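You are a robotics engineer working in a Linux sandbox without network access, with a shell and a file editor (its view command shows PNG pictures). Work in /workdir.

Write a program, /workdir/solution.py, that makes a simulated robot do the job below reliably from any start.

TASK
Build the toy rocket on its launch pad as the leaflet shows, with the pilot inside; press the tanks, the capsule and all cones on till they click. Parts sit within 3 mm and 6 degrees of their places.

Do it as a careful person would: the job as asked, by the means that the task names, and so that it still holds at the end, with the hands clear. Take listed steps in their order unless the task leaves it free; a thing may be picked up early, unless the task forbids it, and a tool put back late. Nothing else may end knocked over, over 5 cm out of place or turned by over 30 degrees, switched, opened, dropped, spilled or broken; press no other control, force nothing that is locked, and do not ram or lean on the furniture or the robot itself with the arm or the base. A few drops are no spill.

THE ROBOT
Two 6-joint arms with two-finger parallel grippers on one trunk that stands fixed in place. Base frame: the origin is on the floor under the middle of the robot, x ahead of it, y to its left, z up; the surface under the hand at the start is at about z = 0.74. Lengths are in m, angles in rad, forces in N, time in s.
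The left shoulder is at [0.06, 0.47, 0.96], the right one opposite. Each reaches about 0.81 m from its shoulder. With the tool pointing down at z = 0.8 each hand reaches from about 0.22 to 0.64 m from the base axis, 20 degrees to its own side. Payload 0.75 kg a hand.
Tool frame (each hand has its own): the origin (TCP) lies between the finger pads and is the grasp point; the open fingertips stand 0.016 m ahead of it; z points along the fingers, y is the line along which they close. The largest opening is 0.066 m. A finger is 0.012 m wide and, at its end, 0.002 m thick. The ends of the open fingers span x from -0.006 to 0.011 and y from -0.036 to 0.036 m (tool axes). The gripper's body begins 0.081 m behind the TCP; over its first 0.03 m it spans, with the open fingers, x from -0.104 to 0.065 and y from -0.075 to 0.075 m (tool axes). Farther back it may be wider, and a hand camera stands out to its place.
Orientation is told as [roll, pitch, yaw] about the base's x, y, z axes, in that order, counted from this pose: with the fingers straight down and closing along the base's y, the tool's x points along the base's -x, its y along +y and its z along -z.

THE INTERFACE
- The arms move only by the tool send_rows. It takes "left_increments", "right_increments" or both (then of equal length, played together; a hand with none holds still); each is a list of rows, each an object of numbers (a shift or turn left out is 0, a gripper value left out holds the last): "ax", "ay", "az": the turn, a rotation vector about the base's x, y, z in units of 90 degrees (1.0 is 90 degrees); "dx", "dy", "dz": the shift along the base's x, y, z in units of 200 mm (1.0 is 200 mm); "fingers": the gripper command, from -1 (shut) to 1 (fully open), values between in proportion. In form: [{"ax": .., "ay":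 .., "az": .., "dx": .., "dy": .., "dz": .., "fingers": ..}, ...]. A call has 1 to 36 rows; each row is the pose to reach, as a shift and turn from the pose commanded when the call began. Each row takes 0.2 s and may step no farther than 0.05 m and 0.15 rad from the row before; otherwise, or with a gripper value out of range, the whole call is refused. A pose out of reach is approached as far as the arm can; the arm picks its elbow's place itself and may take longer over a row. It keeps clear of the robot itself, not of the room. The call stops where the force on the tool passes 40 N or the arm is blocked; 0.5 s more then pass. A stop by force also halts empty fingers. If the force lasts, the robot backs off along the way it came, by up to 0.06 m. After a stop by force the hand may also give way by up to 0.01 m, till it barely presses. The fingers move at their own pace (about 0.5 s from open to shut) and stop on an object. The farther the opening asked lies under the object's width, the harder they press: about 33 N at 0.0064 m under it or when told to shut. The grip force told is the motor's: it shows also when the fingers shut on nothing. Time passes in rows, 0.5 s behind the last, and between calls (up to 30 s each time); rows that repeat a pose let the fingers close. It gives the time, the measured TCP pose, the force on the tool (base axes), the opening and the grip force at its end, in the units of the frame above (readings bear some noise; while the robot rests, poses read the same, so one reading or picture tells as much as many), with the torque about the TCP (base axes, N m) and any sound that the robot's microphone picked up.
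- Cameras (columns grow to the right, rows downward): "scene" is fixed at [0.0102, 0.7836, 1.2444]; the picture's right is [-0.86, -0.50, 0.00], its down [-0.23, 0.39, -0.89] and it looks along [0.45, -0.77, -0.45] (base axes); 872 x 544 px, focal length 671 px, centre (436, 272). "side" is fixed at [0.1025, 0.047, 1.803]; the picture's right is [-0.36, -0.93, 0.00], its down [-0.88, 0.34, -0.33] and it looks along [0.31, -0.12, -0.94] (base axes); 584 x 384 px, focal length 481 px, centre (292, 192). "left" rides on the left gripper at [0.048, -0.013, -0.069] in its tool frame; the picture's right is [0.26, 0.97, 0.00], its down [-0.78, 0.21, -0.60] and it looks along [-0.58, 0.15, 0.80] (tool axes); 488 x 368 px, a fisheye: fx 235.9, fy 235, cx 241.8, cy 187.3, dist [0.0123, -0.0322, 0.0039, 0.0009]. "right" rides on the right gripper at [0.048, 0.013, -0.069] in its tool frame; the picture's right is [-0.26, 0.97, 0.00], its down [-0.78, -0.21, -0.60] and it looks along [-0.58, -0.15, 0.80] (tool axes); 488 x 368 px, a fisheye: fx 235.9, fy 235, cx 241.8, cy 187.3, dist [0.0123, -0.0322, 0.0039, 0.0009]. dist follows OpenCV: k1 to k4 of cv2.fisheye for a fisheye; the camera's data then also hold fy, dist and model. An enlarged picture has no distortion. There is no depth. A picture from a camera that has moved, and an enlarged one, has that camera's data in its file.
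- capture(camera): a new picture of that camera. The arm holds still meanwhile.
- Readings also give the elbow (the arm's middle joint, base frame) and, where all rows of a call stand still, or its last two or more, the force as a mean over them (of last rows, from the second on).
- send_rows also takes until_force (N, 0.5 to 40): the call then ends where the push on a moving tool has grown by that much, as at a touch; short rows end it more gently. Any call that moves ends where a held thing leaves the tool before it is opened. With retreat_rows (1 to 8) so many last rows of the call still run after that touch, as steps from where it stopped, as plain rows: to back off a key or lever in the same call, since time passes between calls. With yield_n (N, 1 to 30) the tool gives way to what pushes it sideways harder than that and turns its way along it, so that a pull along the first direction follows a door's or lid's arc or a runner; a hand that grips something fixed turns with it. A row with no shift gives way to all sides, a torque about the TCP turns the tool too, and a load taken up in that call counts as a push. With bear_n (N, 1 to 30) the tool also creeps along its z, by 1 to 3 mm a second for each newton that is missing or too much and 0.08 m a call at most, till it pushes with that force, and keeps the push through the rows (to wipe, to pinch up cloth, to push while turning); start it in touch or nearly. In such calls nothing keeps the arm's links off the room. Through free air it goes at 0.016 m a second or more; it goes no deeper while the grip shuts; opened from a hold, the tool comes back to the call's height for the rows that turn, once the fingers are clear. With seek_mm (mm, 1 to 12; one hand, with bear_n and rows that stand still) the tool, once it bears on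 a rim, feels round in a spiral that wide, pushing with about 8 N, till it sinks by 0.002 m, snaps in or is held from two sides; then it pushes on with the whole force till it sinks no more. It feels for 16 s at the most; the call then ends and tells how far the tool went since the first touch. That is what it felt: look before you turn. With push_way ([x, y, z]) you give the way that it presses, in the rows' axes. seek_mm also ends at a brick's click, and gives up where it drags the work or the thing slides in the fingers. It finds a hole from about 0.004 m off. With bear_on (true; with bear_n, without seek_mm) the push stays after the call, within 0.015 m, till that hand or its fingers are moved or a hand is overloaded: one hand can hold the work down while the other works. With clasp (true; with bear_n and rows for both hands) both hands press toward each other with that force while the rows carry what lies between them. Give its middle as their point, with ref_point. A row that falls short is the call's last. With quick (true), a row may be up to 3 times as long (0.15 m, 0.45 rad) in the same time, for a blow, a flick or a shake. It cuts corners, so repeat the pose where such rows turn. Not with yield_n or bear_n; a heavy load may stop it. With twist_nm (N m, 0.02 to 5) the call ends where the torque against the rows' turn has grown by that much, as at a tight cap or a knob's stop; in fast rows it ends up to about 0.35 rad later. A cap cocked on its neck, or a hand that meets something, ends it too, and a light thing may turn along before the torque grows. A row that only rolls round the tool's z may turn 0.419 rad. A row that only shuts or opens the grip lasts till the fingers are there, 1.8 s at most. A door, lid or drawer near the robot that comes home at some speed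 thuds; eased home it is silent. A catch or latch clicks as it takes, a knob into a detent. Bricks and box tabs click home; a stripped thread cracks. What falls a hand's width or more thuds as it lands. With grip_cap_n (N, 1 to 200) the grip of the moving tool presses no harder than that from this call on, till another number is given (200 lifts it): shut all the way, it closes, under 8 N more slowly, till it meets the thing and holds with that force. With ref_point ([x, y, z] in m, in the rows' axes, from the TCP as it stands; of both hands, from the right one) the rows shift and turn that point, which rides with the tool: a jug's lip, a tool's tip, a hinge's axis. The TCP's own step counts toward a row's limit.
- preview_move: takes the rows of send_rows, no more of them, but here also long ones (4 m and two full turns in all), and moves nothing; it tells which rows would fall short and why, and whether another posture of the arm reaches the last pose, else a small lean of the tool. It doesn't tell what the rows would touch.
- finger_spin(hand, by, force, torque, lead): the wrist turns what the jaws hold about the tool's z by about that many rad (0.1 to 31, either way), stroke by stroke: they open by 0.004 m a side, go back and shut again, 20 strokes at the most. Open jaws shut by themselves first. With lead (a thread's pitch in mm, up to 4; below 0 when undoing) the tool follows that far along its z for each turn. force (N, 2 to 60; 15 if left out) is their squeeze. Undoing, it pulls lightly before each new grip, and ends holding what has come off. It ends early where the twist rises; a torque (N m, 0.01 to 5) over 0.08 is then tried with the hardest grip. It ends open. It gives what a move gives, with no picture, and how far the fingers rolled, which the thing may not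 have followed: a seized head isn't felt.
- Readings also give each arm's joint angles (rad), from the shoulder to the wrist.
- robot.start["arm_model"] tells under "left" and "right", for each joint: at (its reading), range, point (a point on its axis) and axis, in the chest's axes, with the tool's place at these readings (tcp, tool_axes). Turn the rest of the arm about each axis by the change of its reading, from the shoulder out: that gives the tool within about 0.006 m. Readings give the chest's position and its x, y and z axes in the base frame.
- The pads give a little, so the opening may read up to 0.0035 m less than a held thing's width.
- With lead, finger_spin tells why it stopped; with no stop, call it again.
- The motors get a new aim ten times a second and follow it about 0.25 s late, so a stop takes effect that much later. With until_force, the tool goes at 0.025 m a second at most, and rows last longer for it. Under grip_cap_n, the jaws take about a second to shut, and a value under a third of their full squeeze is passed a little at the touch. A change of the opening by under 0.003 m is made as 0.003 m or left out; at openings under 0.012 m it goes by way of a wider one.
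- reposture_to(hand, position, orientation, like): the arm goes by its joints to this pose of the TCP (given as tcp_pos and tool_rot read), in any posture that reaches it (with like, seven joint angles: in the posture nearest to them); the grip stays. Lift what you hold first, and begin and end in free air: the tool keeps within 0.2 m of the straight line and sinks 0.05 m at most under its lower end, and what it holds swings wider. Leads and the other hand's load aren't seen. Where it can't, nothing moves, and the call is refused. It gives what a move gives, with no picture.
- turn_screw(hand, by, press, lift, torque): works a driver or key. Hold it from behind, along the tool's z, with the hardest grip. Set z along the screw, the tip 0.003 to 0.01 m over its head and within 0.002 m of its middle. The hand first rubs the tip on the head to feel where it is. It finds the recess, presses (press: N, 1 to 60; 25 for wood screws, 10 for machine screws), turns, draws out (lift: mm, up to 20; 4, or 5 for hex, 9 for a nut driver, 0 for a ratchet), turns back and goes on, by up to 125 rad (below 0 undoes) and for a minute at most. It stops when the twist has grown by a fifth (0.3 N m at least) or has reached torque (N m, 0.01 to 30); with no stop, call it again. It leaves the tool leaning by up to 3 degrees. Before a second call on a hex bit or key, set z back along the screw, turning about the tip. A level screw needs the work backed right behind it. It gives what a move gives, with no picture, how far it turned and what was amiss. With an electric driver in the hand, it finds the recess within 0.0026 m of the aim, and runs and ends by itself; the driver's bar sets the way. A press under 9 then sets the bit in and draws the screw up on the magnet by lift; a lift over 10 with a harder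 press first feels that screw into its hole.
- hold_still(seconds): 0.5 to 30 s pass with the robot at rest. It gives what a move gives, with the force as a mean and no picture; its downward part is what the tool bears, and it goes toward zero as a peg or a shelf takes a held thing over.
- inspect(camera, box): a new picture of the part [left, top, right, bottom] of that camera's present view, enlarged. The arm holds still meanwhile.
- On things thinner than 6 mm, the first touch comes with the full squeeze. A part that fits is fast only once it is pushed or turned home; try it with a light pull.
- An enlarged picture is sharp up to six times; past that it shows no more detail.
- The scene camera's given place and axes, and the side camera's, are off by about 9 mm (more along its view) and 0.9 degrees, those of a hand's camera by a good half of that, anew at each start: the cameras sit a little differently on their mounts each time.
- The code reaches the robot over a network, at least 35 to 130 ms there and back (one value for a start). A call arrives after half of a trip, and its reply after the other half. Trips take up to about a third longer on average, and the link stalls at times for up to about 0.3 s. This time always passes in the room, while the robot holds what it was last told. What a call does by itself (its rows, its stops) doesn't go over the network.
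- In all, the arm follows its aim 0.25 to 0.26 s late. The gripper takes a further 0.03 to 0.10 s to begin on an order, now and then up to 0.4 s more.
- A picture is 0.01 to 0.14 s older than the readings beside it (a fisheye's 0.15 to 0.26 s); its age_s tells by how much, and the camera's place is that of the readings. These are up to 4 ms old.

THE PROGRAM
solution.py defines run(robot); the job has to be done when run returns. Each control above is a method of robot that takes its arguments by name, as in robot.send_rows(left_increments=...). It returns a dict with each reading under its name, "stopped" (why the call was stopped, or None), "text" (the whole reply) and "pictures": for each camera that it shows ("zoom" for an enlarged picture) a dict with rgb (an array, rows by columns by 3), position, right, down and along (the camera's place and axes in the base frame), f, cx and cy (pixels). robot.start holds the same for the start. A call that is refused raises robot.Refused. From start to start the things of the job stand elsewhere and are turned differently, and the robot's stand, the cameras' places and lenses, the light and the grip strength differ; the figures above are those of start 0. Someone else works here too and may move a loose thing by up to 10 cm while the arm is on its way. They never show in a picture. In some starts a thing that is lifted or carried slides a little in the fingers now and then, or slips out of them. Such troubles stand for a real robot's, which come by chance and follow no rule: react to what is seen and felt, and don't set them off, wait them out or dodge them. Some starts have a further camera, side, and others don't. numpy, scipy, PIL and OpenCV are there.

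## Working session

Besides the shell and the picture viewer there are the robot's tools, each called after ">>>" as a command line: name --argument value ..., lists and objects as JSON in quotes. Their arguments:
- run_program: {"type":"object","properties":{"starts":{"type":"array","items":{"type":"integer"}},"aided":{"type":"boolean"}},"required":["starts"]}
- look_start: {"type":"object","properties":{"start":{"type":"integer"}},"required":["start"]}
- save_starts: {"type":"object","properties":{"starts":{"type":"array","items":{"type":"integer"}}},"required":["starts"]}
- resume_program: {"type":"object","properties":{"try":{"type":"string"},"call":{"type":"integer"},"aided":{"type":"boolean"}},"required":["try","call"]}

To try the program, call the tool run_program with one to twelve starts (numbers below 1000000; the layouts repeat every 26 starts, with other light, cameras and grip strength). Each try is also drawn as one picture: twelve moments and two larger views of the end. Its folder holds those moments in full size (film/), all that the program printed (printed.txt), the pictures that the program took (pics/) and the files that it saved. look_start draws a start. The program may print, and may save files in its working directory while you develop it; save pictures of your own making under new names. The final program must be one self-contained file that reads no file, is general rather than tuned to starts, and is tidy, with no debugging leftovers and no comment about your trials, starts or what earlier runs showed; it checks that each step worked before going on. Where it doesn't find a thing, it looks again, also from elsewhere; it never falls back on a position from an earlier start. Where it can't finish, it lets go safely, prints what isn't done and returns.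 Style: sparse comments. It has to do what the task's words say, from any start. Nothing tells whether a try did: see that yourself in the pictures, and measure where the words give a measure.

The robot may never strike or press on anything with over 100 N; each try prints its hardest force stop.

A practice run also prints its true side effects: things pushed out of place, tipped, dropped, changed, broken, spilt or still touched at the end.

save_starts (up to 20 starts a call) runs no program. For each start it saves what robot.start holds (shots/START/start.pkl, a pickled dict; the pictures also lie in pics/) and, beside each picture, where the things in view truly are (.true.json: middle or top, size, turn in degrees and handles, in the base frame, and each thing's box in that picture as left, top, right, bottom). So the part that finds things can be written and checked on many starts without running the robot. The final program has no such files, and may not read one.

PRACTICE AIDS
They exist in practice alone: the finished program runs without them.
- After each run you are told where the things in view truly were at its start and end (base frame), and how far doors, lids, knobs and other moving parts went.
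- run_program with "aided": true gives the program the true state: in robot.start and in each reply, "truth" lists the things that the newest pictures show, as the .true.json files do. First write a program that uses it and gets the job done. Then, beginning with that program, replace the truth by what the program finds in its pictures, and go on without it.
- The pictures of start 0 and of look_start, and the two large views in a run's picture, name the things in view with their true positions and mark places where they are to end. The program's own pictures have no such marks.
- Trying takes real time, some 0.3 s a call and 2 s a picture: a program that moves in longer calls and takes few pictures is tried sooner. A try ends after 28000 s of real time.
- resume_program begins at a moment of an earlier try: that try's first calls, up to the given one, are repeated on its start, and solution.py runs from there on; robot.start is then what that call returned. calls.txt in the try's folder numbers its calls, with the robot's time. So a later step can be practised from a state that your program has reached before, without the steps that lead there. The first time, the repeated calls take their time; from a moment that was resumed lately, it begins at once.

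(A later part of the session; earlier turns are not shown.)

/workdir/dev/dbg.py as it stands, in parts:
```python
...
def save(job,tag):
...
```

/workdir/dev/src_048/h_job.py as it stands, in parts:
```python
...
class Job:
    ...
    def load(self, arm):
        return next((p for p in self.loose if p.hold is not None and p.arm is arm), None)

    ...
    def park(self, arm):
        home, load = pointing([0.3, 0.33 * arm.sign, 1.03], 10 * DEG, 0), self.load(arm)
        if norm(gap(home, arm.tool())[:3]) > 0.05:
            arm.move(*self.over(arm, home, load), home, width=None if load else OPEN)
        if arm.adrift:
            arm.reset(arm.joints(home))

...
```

View /workdir/v/end048c.png

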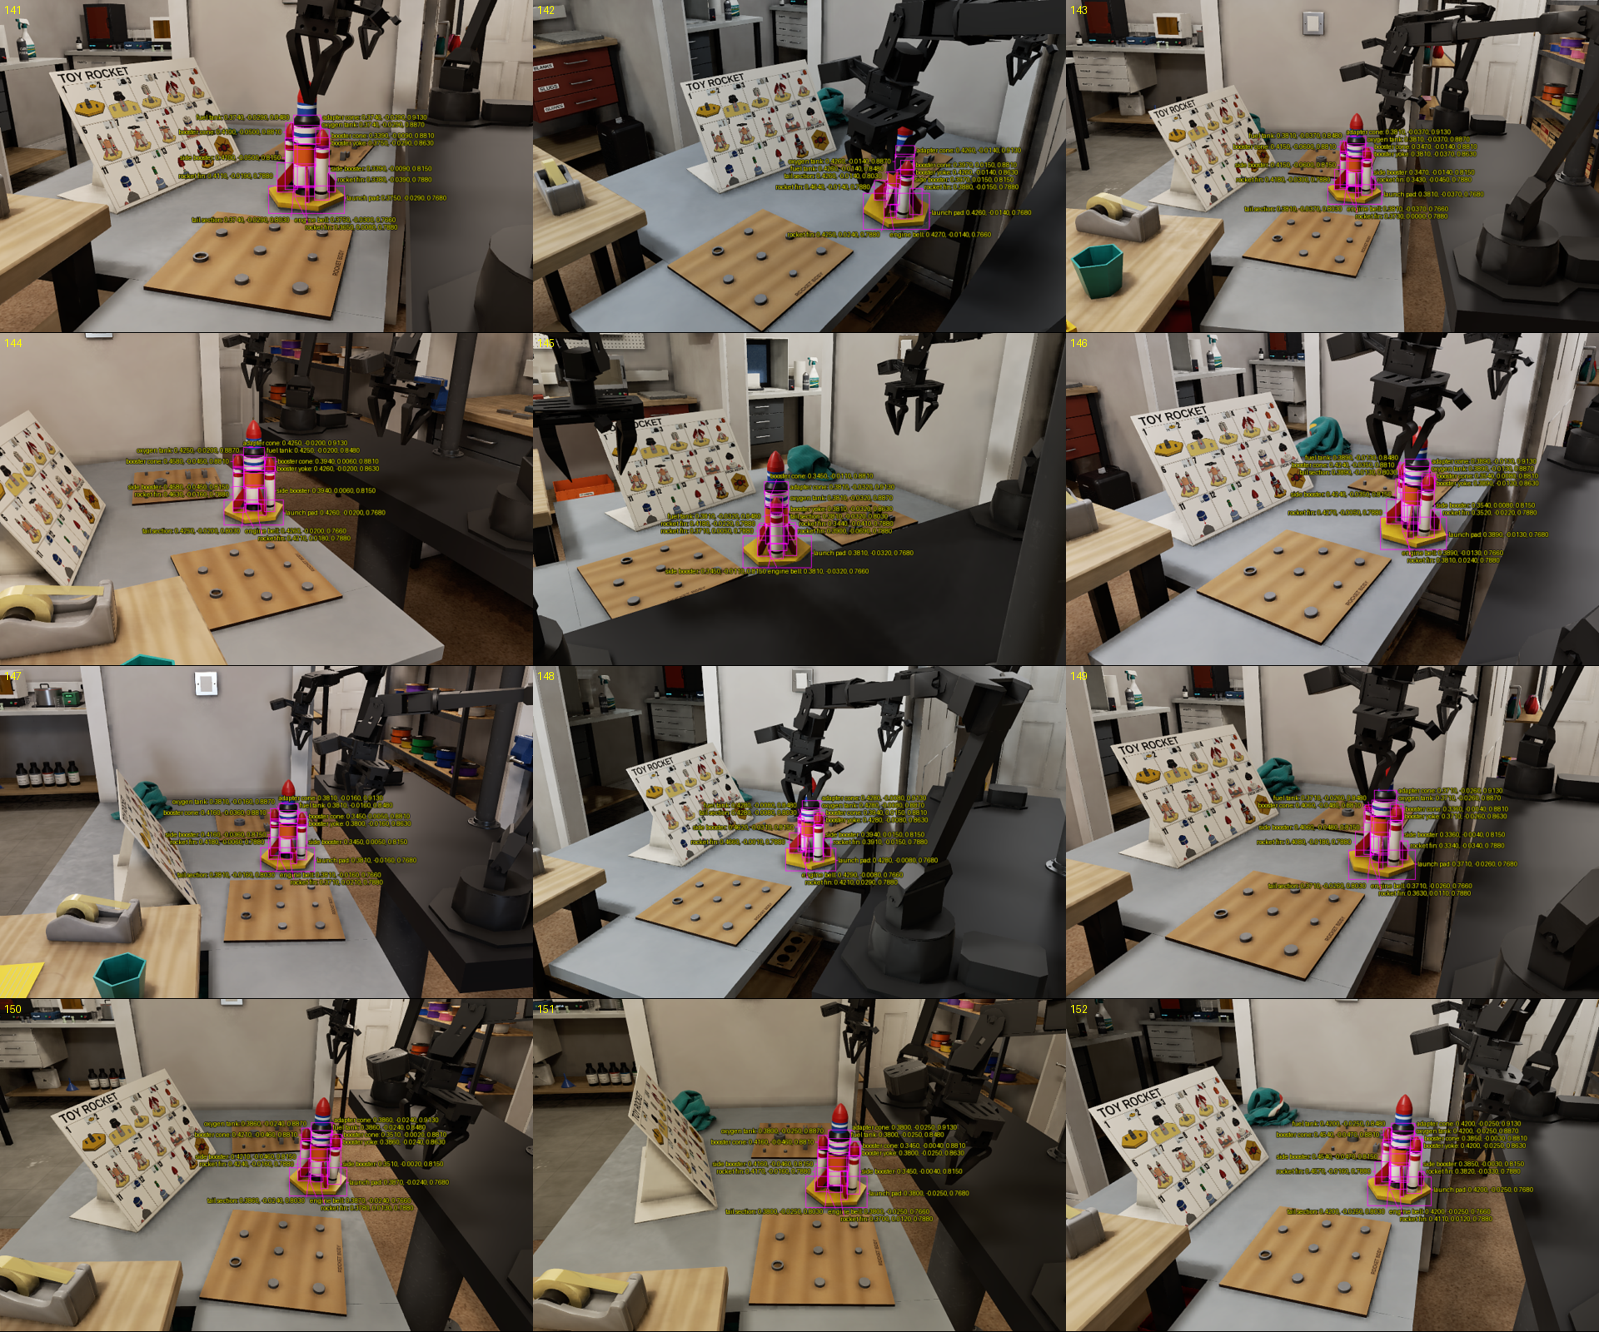

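View /workdir/runs/048_start147/film.png

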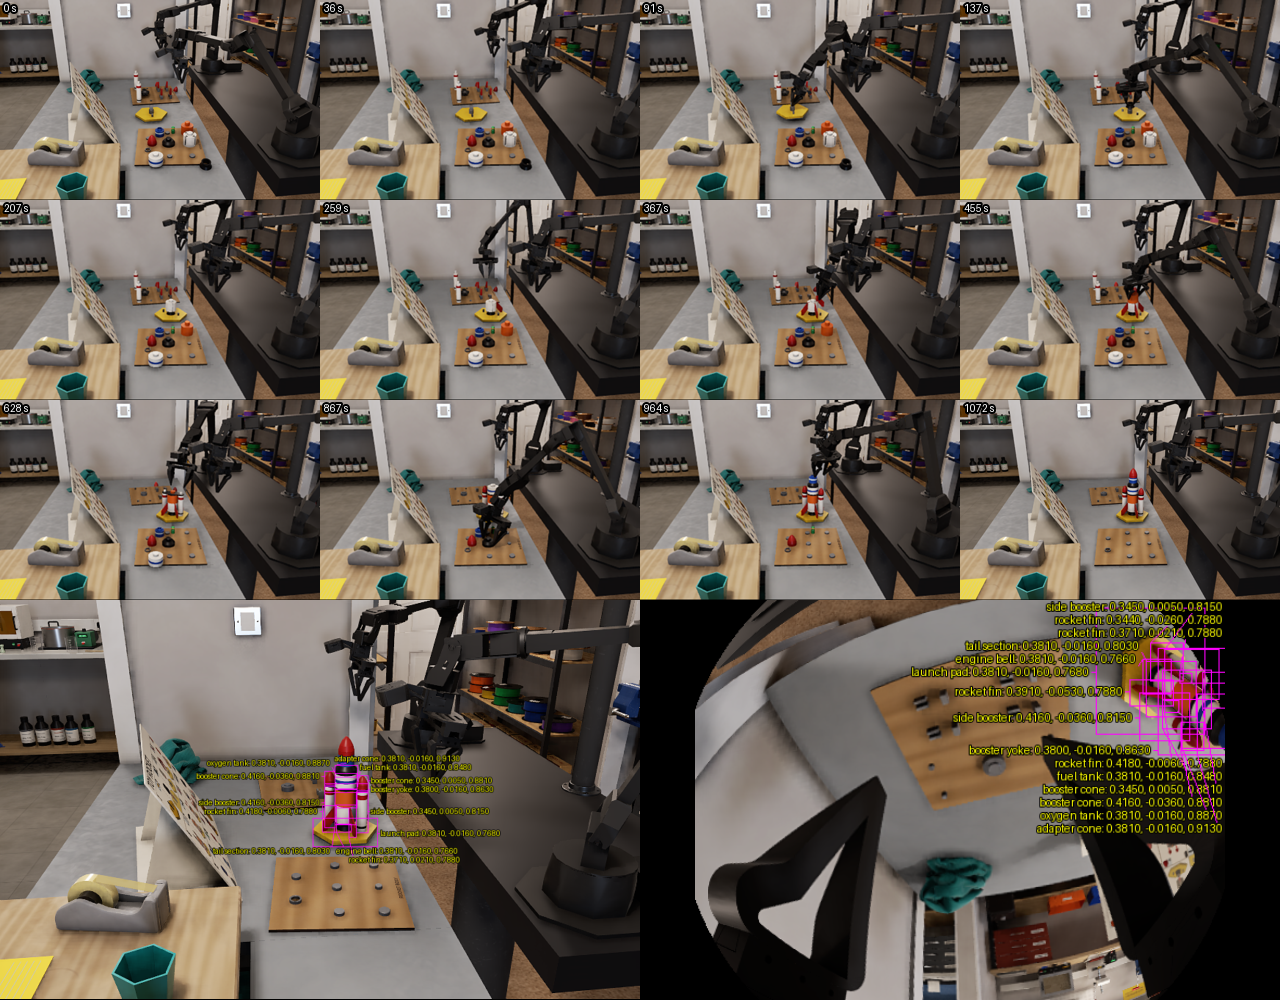

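```bash
cd /workdir; cat > /tmp/m3.py <<'E'
import json,glob,numpy as np
from PIL import Image, ImageDraw
im=Image.new('RGB',(533*3,333*2),'white')
for i,s in enumerate((141,142,146,148,149)):
    c=json.load(open(f'/workdir/runs/048_start{s}/pics/000_scene.json'))
    if i==0: print(c)
    p=Image.open(sorted(glob.glob(f'/workdir/runs/048_start{s}/film/*.png'))[-1]).convert('RGB')
    d=np.array([0.3,0.33,1.03])-c['position']; z=d@c['along']
    u=c['cx']+c['f']*(d@c['right'])/z; v=c['cy']+c['f']*(d@c['down'])/z
    k=p.size[0]/(2*c['cx']); u*=k; v*=k
    D=ImageDraw.Draw(p); D.ellipse((u-7,v-7,u+7,v+7),outline=(0,255,0),width=3); D.text((4,4),str(s),fill=(255,255,0))
    im.paste(p.resize((533,333)),((i%3)*533,(i//3)*333))
im.save('/workdir/v/park.png')
E
python /tmp/m3.py; ls runs/048_start147/pics | grep png | tr '\n' ' ' | cut -c1-4000; echo; sed -n 405,436p runs/048_start147/calls.txt | tr '\n' ';'
```

```text
{'position': [0.2027, 0.8351, 1.0856], 'right': [-0.9558, -0.2939, 0.0], 'down': [-0.0858, 0.279, -0.9565], 'along': [0.2811, -0.9142, -0.2919], 'f': 747.3, 'cx': 436.0, 'cy': 272.0, 'age_s': 0.094}
000_left.png 000_right.png 000_scene.png 000_side.png 005_left.png 006_left.png 007_zoom.png 009_left.png 010_zoom.png 013_left.png 014_zoom.png 016_left.png 017_zoom.png 021_left.png 022_zoom.png 026_right.png 027_right.png 028_zoom.png 030_right.png 031_zoom.png 034_right.png 035_zoom.png 037_right.png 038_zoom.png 042_right.png 046_zoom.png 048_zoom.png 057_zoom.png 062_zoom.png 064_zoom.png 066_zoom.png 069_zoom.png 075_zoom.png 077_zoom.png 081_zoom.png 085_zoom.png 088_zoom.png 093_zoom.png 096_zoom.png 098_zoom.png 100_zoom.png 107_zoom.png 112_zoom.png 114_zoom.png 117_zoom.png 122_zoom.png 127_zoom.png 131_zoom.png 133_zoom.png 139_zoom.png 142_zoom.png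 144_zoom.png 146_zoom.png 149_zoom.png 152_zoom.png 158_zoom.png 161_zoom.png 163_zoom.png 165_zoom.png 167_zoom.png 169_zoom.png 174_zoom.png 176_zoom.png 178_zoom.png 180_zoom.png 182_zoom.png 184_zoom.png 188_zoom.png 191_zoom.png 196_zoom.png 199_zoom.png 201_zoom.png 209_zoom.png 212_zoom.png 214_zoom.png 219_zoom.png 221_zoom.png 223_zoom.png 226_zoom.png 230_zoom.png 235_zoom.png 237_zoom.png 239_zoom.png 244_zoom.png 246_zoom.png 248_zoom.png 251_zoom.png 254_zoom.png 260_zoom.png 263_zoom.png 265_zoom.png 272_zoom.png 276_zoom.png 278_zoom.png 281_zoom.png 283_zoom.png 292_zoom.png 295_zoom.png 297_zoom.png 299_zoom.png 304_zoom.png 306_zoom.png 308_zoom.png 310_zoom.png 312_zoom.png 314_zoom.png 318_zoom.png 321_zoom.png 326_zoom.png 328_zoom.png 330_zoom.png 332_zoom.png 337_zoom.png 339_zoom.png 341_zoom.png 343_zoom.png 345_zoom.png 347_zoom.png 349_zoom.png 351_zoom.png 354_zoom.png 358_zoom.png 363_zoom.png 365_zoom.png 367_zoom.png 369_zoom.png 374_zoom.png 376_zoom.png 378_zoom.png 381_zoom.png 383_zoom.png 385_zoom.png 390_zoom.png 394_zoom.png 396_zoom.png 398_zoom.png 404_zoom.png 409_zoom.png 411_zoom.png 413_zoom.png 416_zoom.png 418_zoom.png 426_zoom.png 429_zoom.png 431_zoom.png 433_zoom.png 435_zoom.png 437_zoom.png 439_zoom.png 441_zoom.png 445_zoom.png 447_zoom.png 449_zoom.png 452_zoom.png 454_zoom.png 456_zoom.png 458_zoom.png 461_zoom.png 463_zoom.png 473_zoom.png 477_zoom.png 480_zoom.png 482_zoom.png 488_zoom.png 492_zoom.png 494_zoom.png 496_zoom.png 499_zoom.png 502_zoom.png 504_zoom.png 512_zoom.png 514_zoom.png 517_zoom.png 519_zoom.png 526_zoom.png 530_zoom.png 532_zoom.png 534_zoom.png 536_zoom.png 539_zoom.png 541_zoom.png 550_zoom.png 553_zoom.png 555_zoom.png 557_zoom.png 561_zoom.png 563_zoom.png 566_zoom.png 568_zoom.png 570_zoom.png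 579_zoom.png 581_zoom.png 583_zoom.png 587_zoom.png 589_zoom.png 591_zoom.png 593_zoom.png 595_zoom.png 597_zoom.png 599_zoom.png 602_zoom.png 605_zoom.png 611_zoom.png 613_zoom.png 615_zoom.png 617_zoom.png 619_zoom.png 623_zoom.png 625_zoom.png 628_zoom.png 631_zoom.png 639_zoom.png 

405 736.8 s inspect;406 739.4 s send_rows;407 739.6 s inspect;408 742.3 s send_rows;409 742.5 s inspect;410 745.2 s send_rows;411 745.3 s inspect;412 748.2 s send_rows;413 748.4 s inspect;414 750.3 s send_rows;415 751.5 s send_rows;416 751.7 s inspect;417 753.7 s send_rows;418 753.8 s inspect;419 755.7 s send_rows;420 756.9 s send_rows;421 757.4 s send_rows;422 758.3 s send_rows;423 759.3 s send_rows;424 761.2 s send_rows;425 762.5 s send_rows;426 763.4 s reposture_to;427 768.8 s send_rows;428 769.0 s inspect;429 774.5 s send_rows;430 780.0 s send_rows;431 780.1 s inspect;432 788.5 s send_rows;433 791.0 s send_rows;434 791.1 s inspect;435 793.4 s send_rows;436 793.5 s inspect;
```

View /workdir/v/park.png

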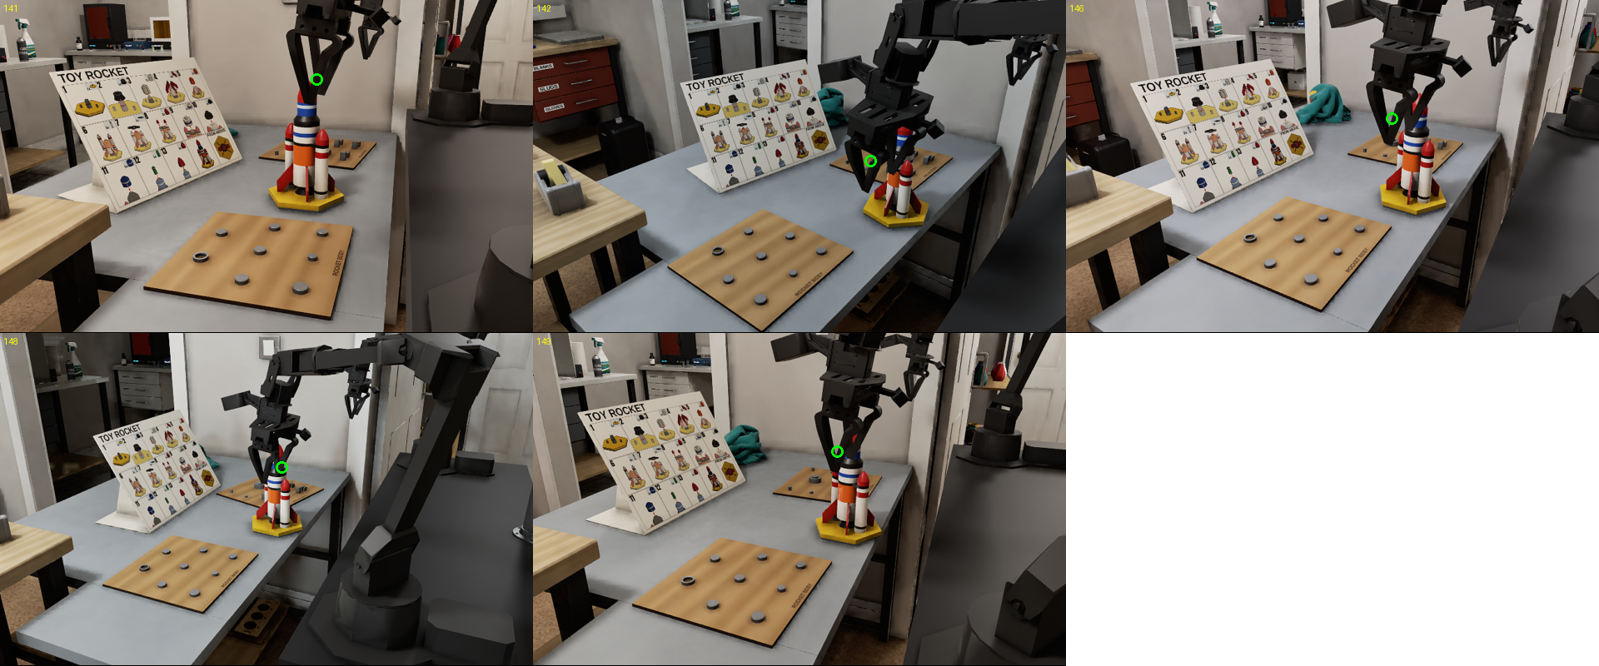

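```bash
cd /workdir; cat > /tmp/m4.py <<'E'
from PIL import Image, ImageDraw
names=[409,411,413,416,418,426,429,431]
im=Image.new('RGB',(400*4,340*2),'white')
for i,n in enumerate(names):
    p=Image.open(f'/workdir/runs/048_start147/pics/{n}_zoom.png').convert('RGB'); p.thumbnail((400,340)); ImageDraw.Draw(p).text((4,4),str(n),fill=(255,255,0))
    im.paste(p,((i%4)*400,(i//4)*340))
im.save('/workdir/v/s147.png')
import re
calls=[l.split() for l in open('/workdir/runs/048_start147/calls.txt')]
import glob
pics=sorted(glob.glob('/workdir/runs/048_start147/pics/*.png'))[4:]
looks=[c[0] for c in calls if c[3] in('inspect','capture')]
print(len(pics),len(looks))
sel=[(c,p) for c,p in zip(looks,pics) if 400<int(c)<437]
print([(c,p[-12:]) for c,p in sel])
sel=[x for x in sel if 409<=int(x[0])][:8]
im=Image.new('RGB',(400*4,340*2),'white')
for i,(c,f) in enumerate(sel):
    p=Image.open(f).convert('RGB'); p.thumbnail((400,340)); ImageDraw.Draw(p).text((4,4),'call '+c,fill=(255,255,0))
    im.paste(p,((i%4)*400,(i//4)*340))
im.save('/workdir/v/s147.png')
E
python /tmp/m4.py
```

```text
208 208
[('401', '445_zoom.png'), ('403', '447_zoom.png'), ('405', '449_zoom.png'), ('407', '452_zoom.png'), ('409', '454_zoom.png'), ('411', '456_zoom.png'), ('413', '458_zoom.png'), ('416', '461_zoom.png'), ('418', '463_zoom.png'), ('428', '473_zoom.png'), ('431', '477_zoom.png'), ('434', '480_zoom.png'), ('436', '482_zoom.png')]
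```

View /workdir/v/s147.png

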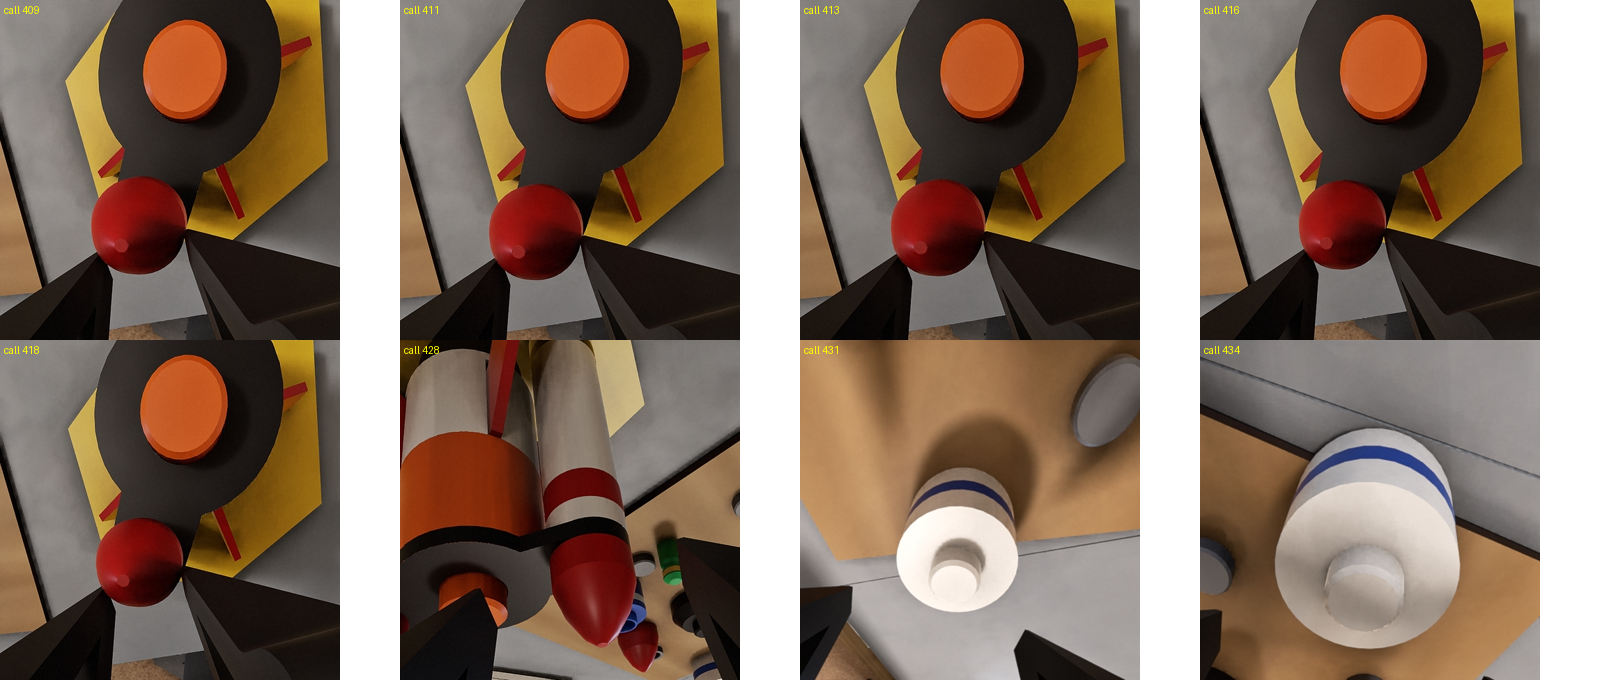

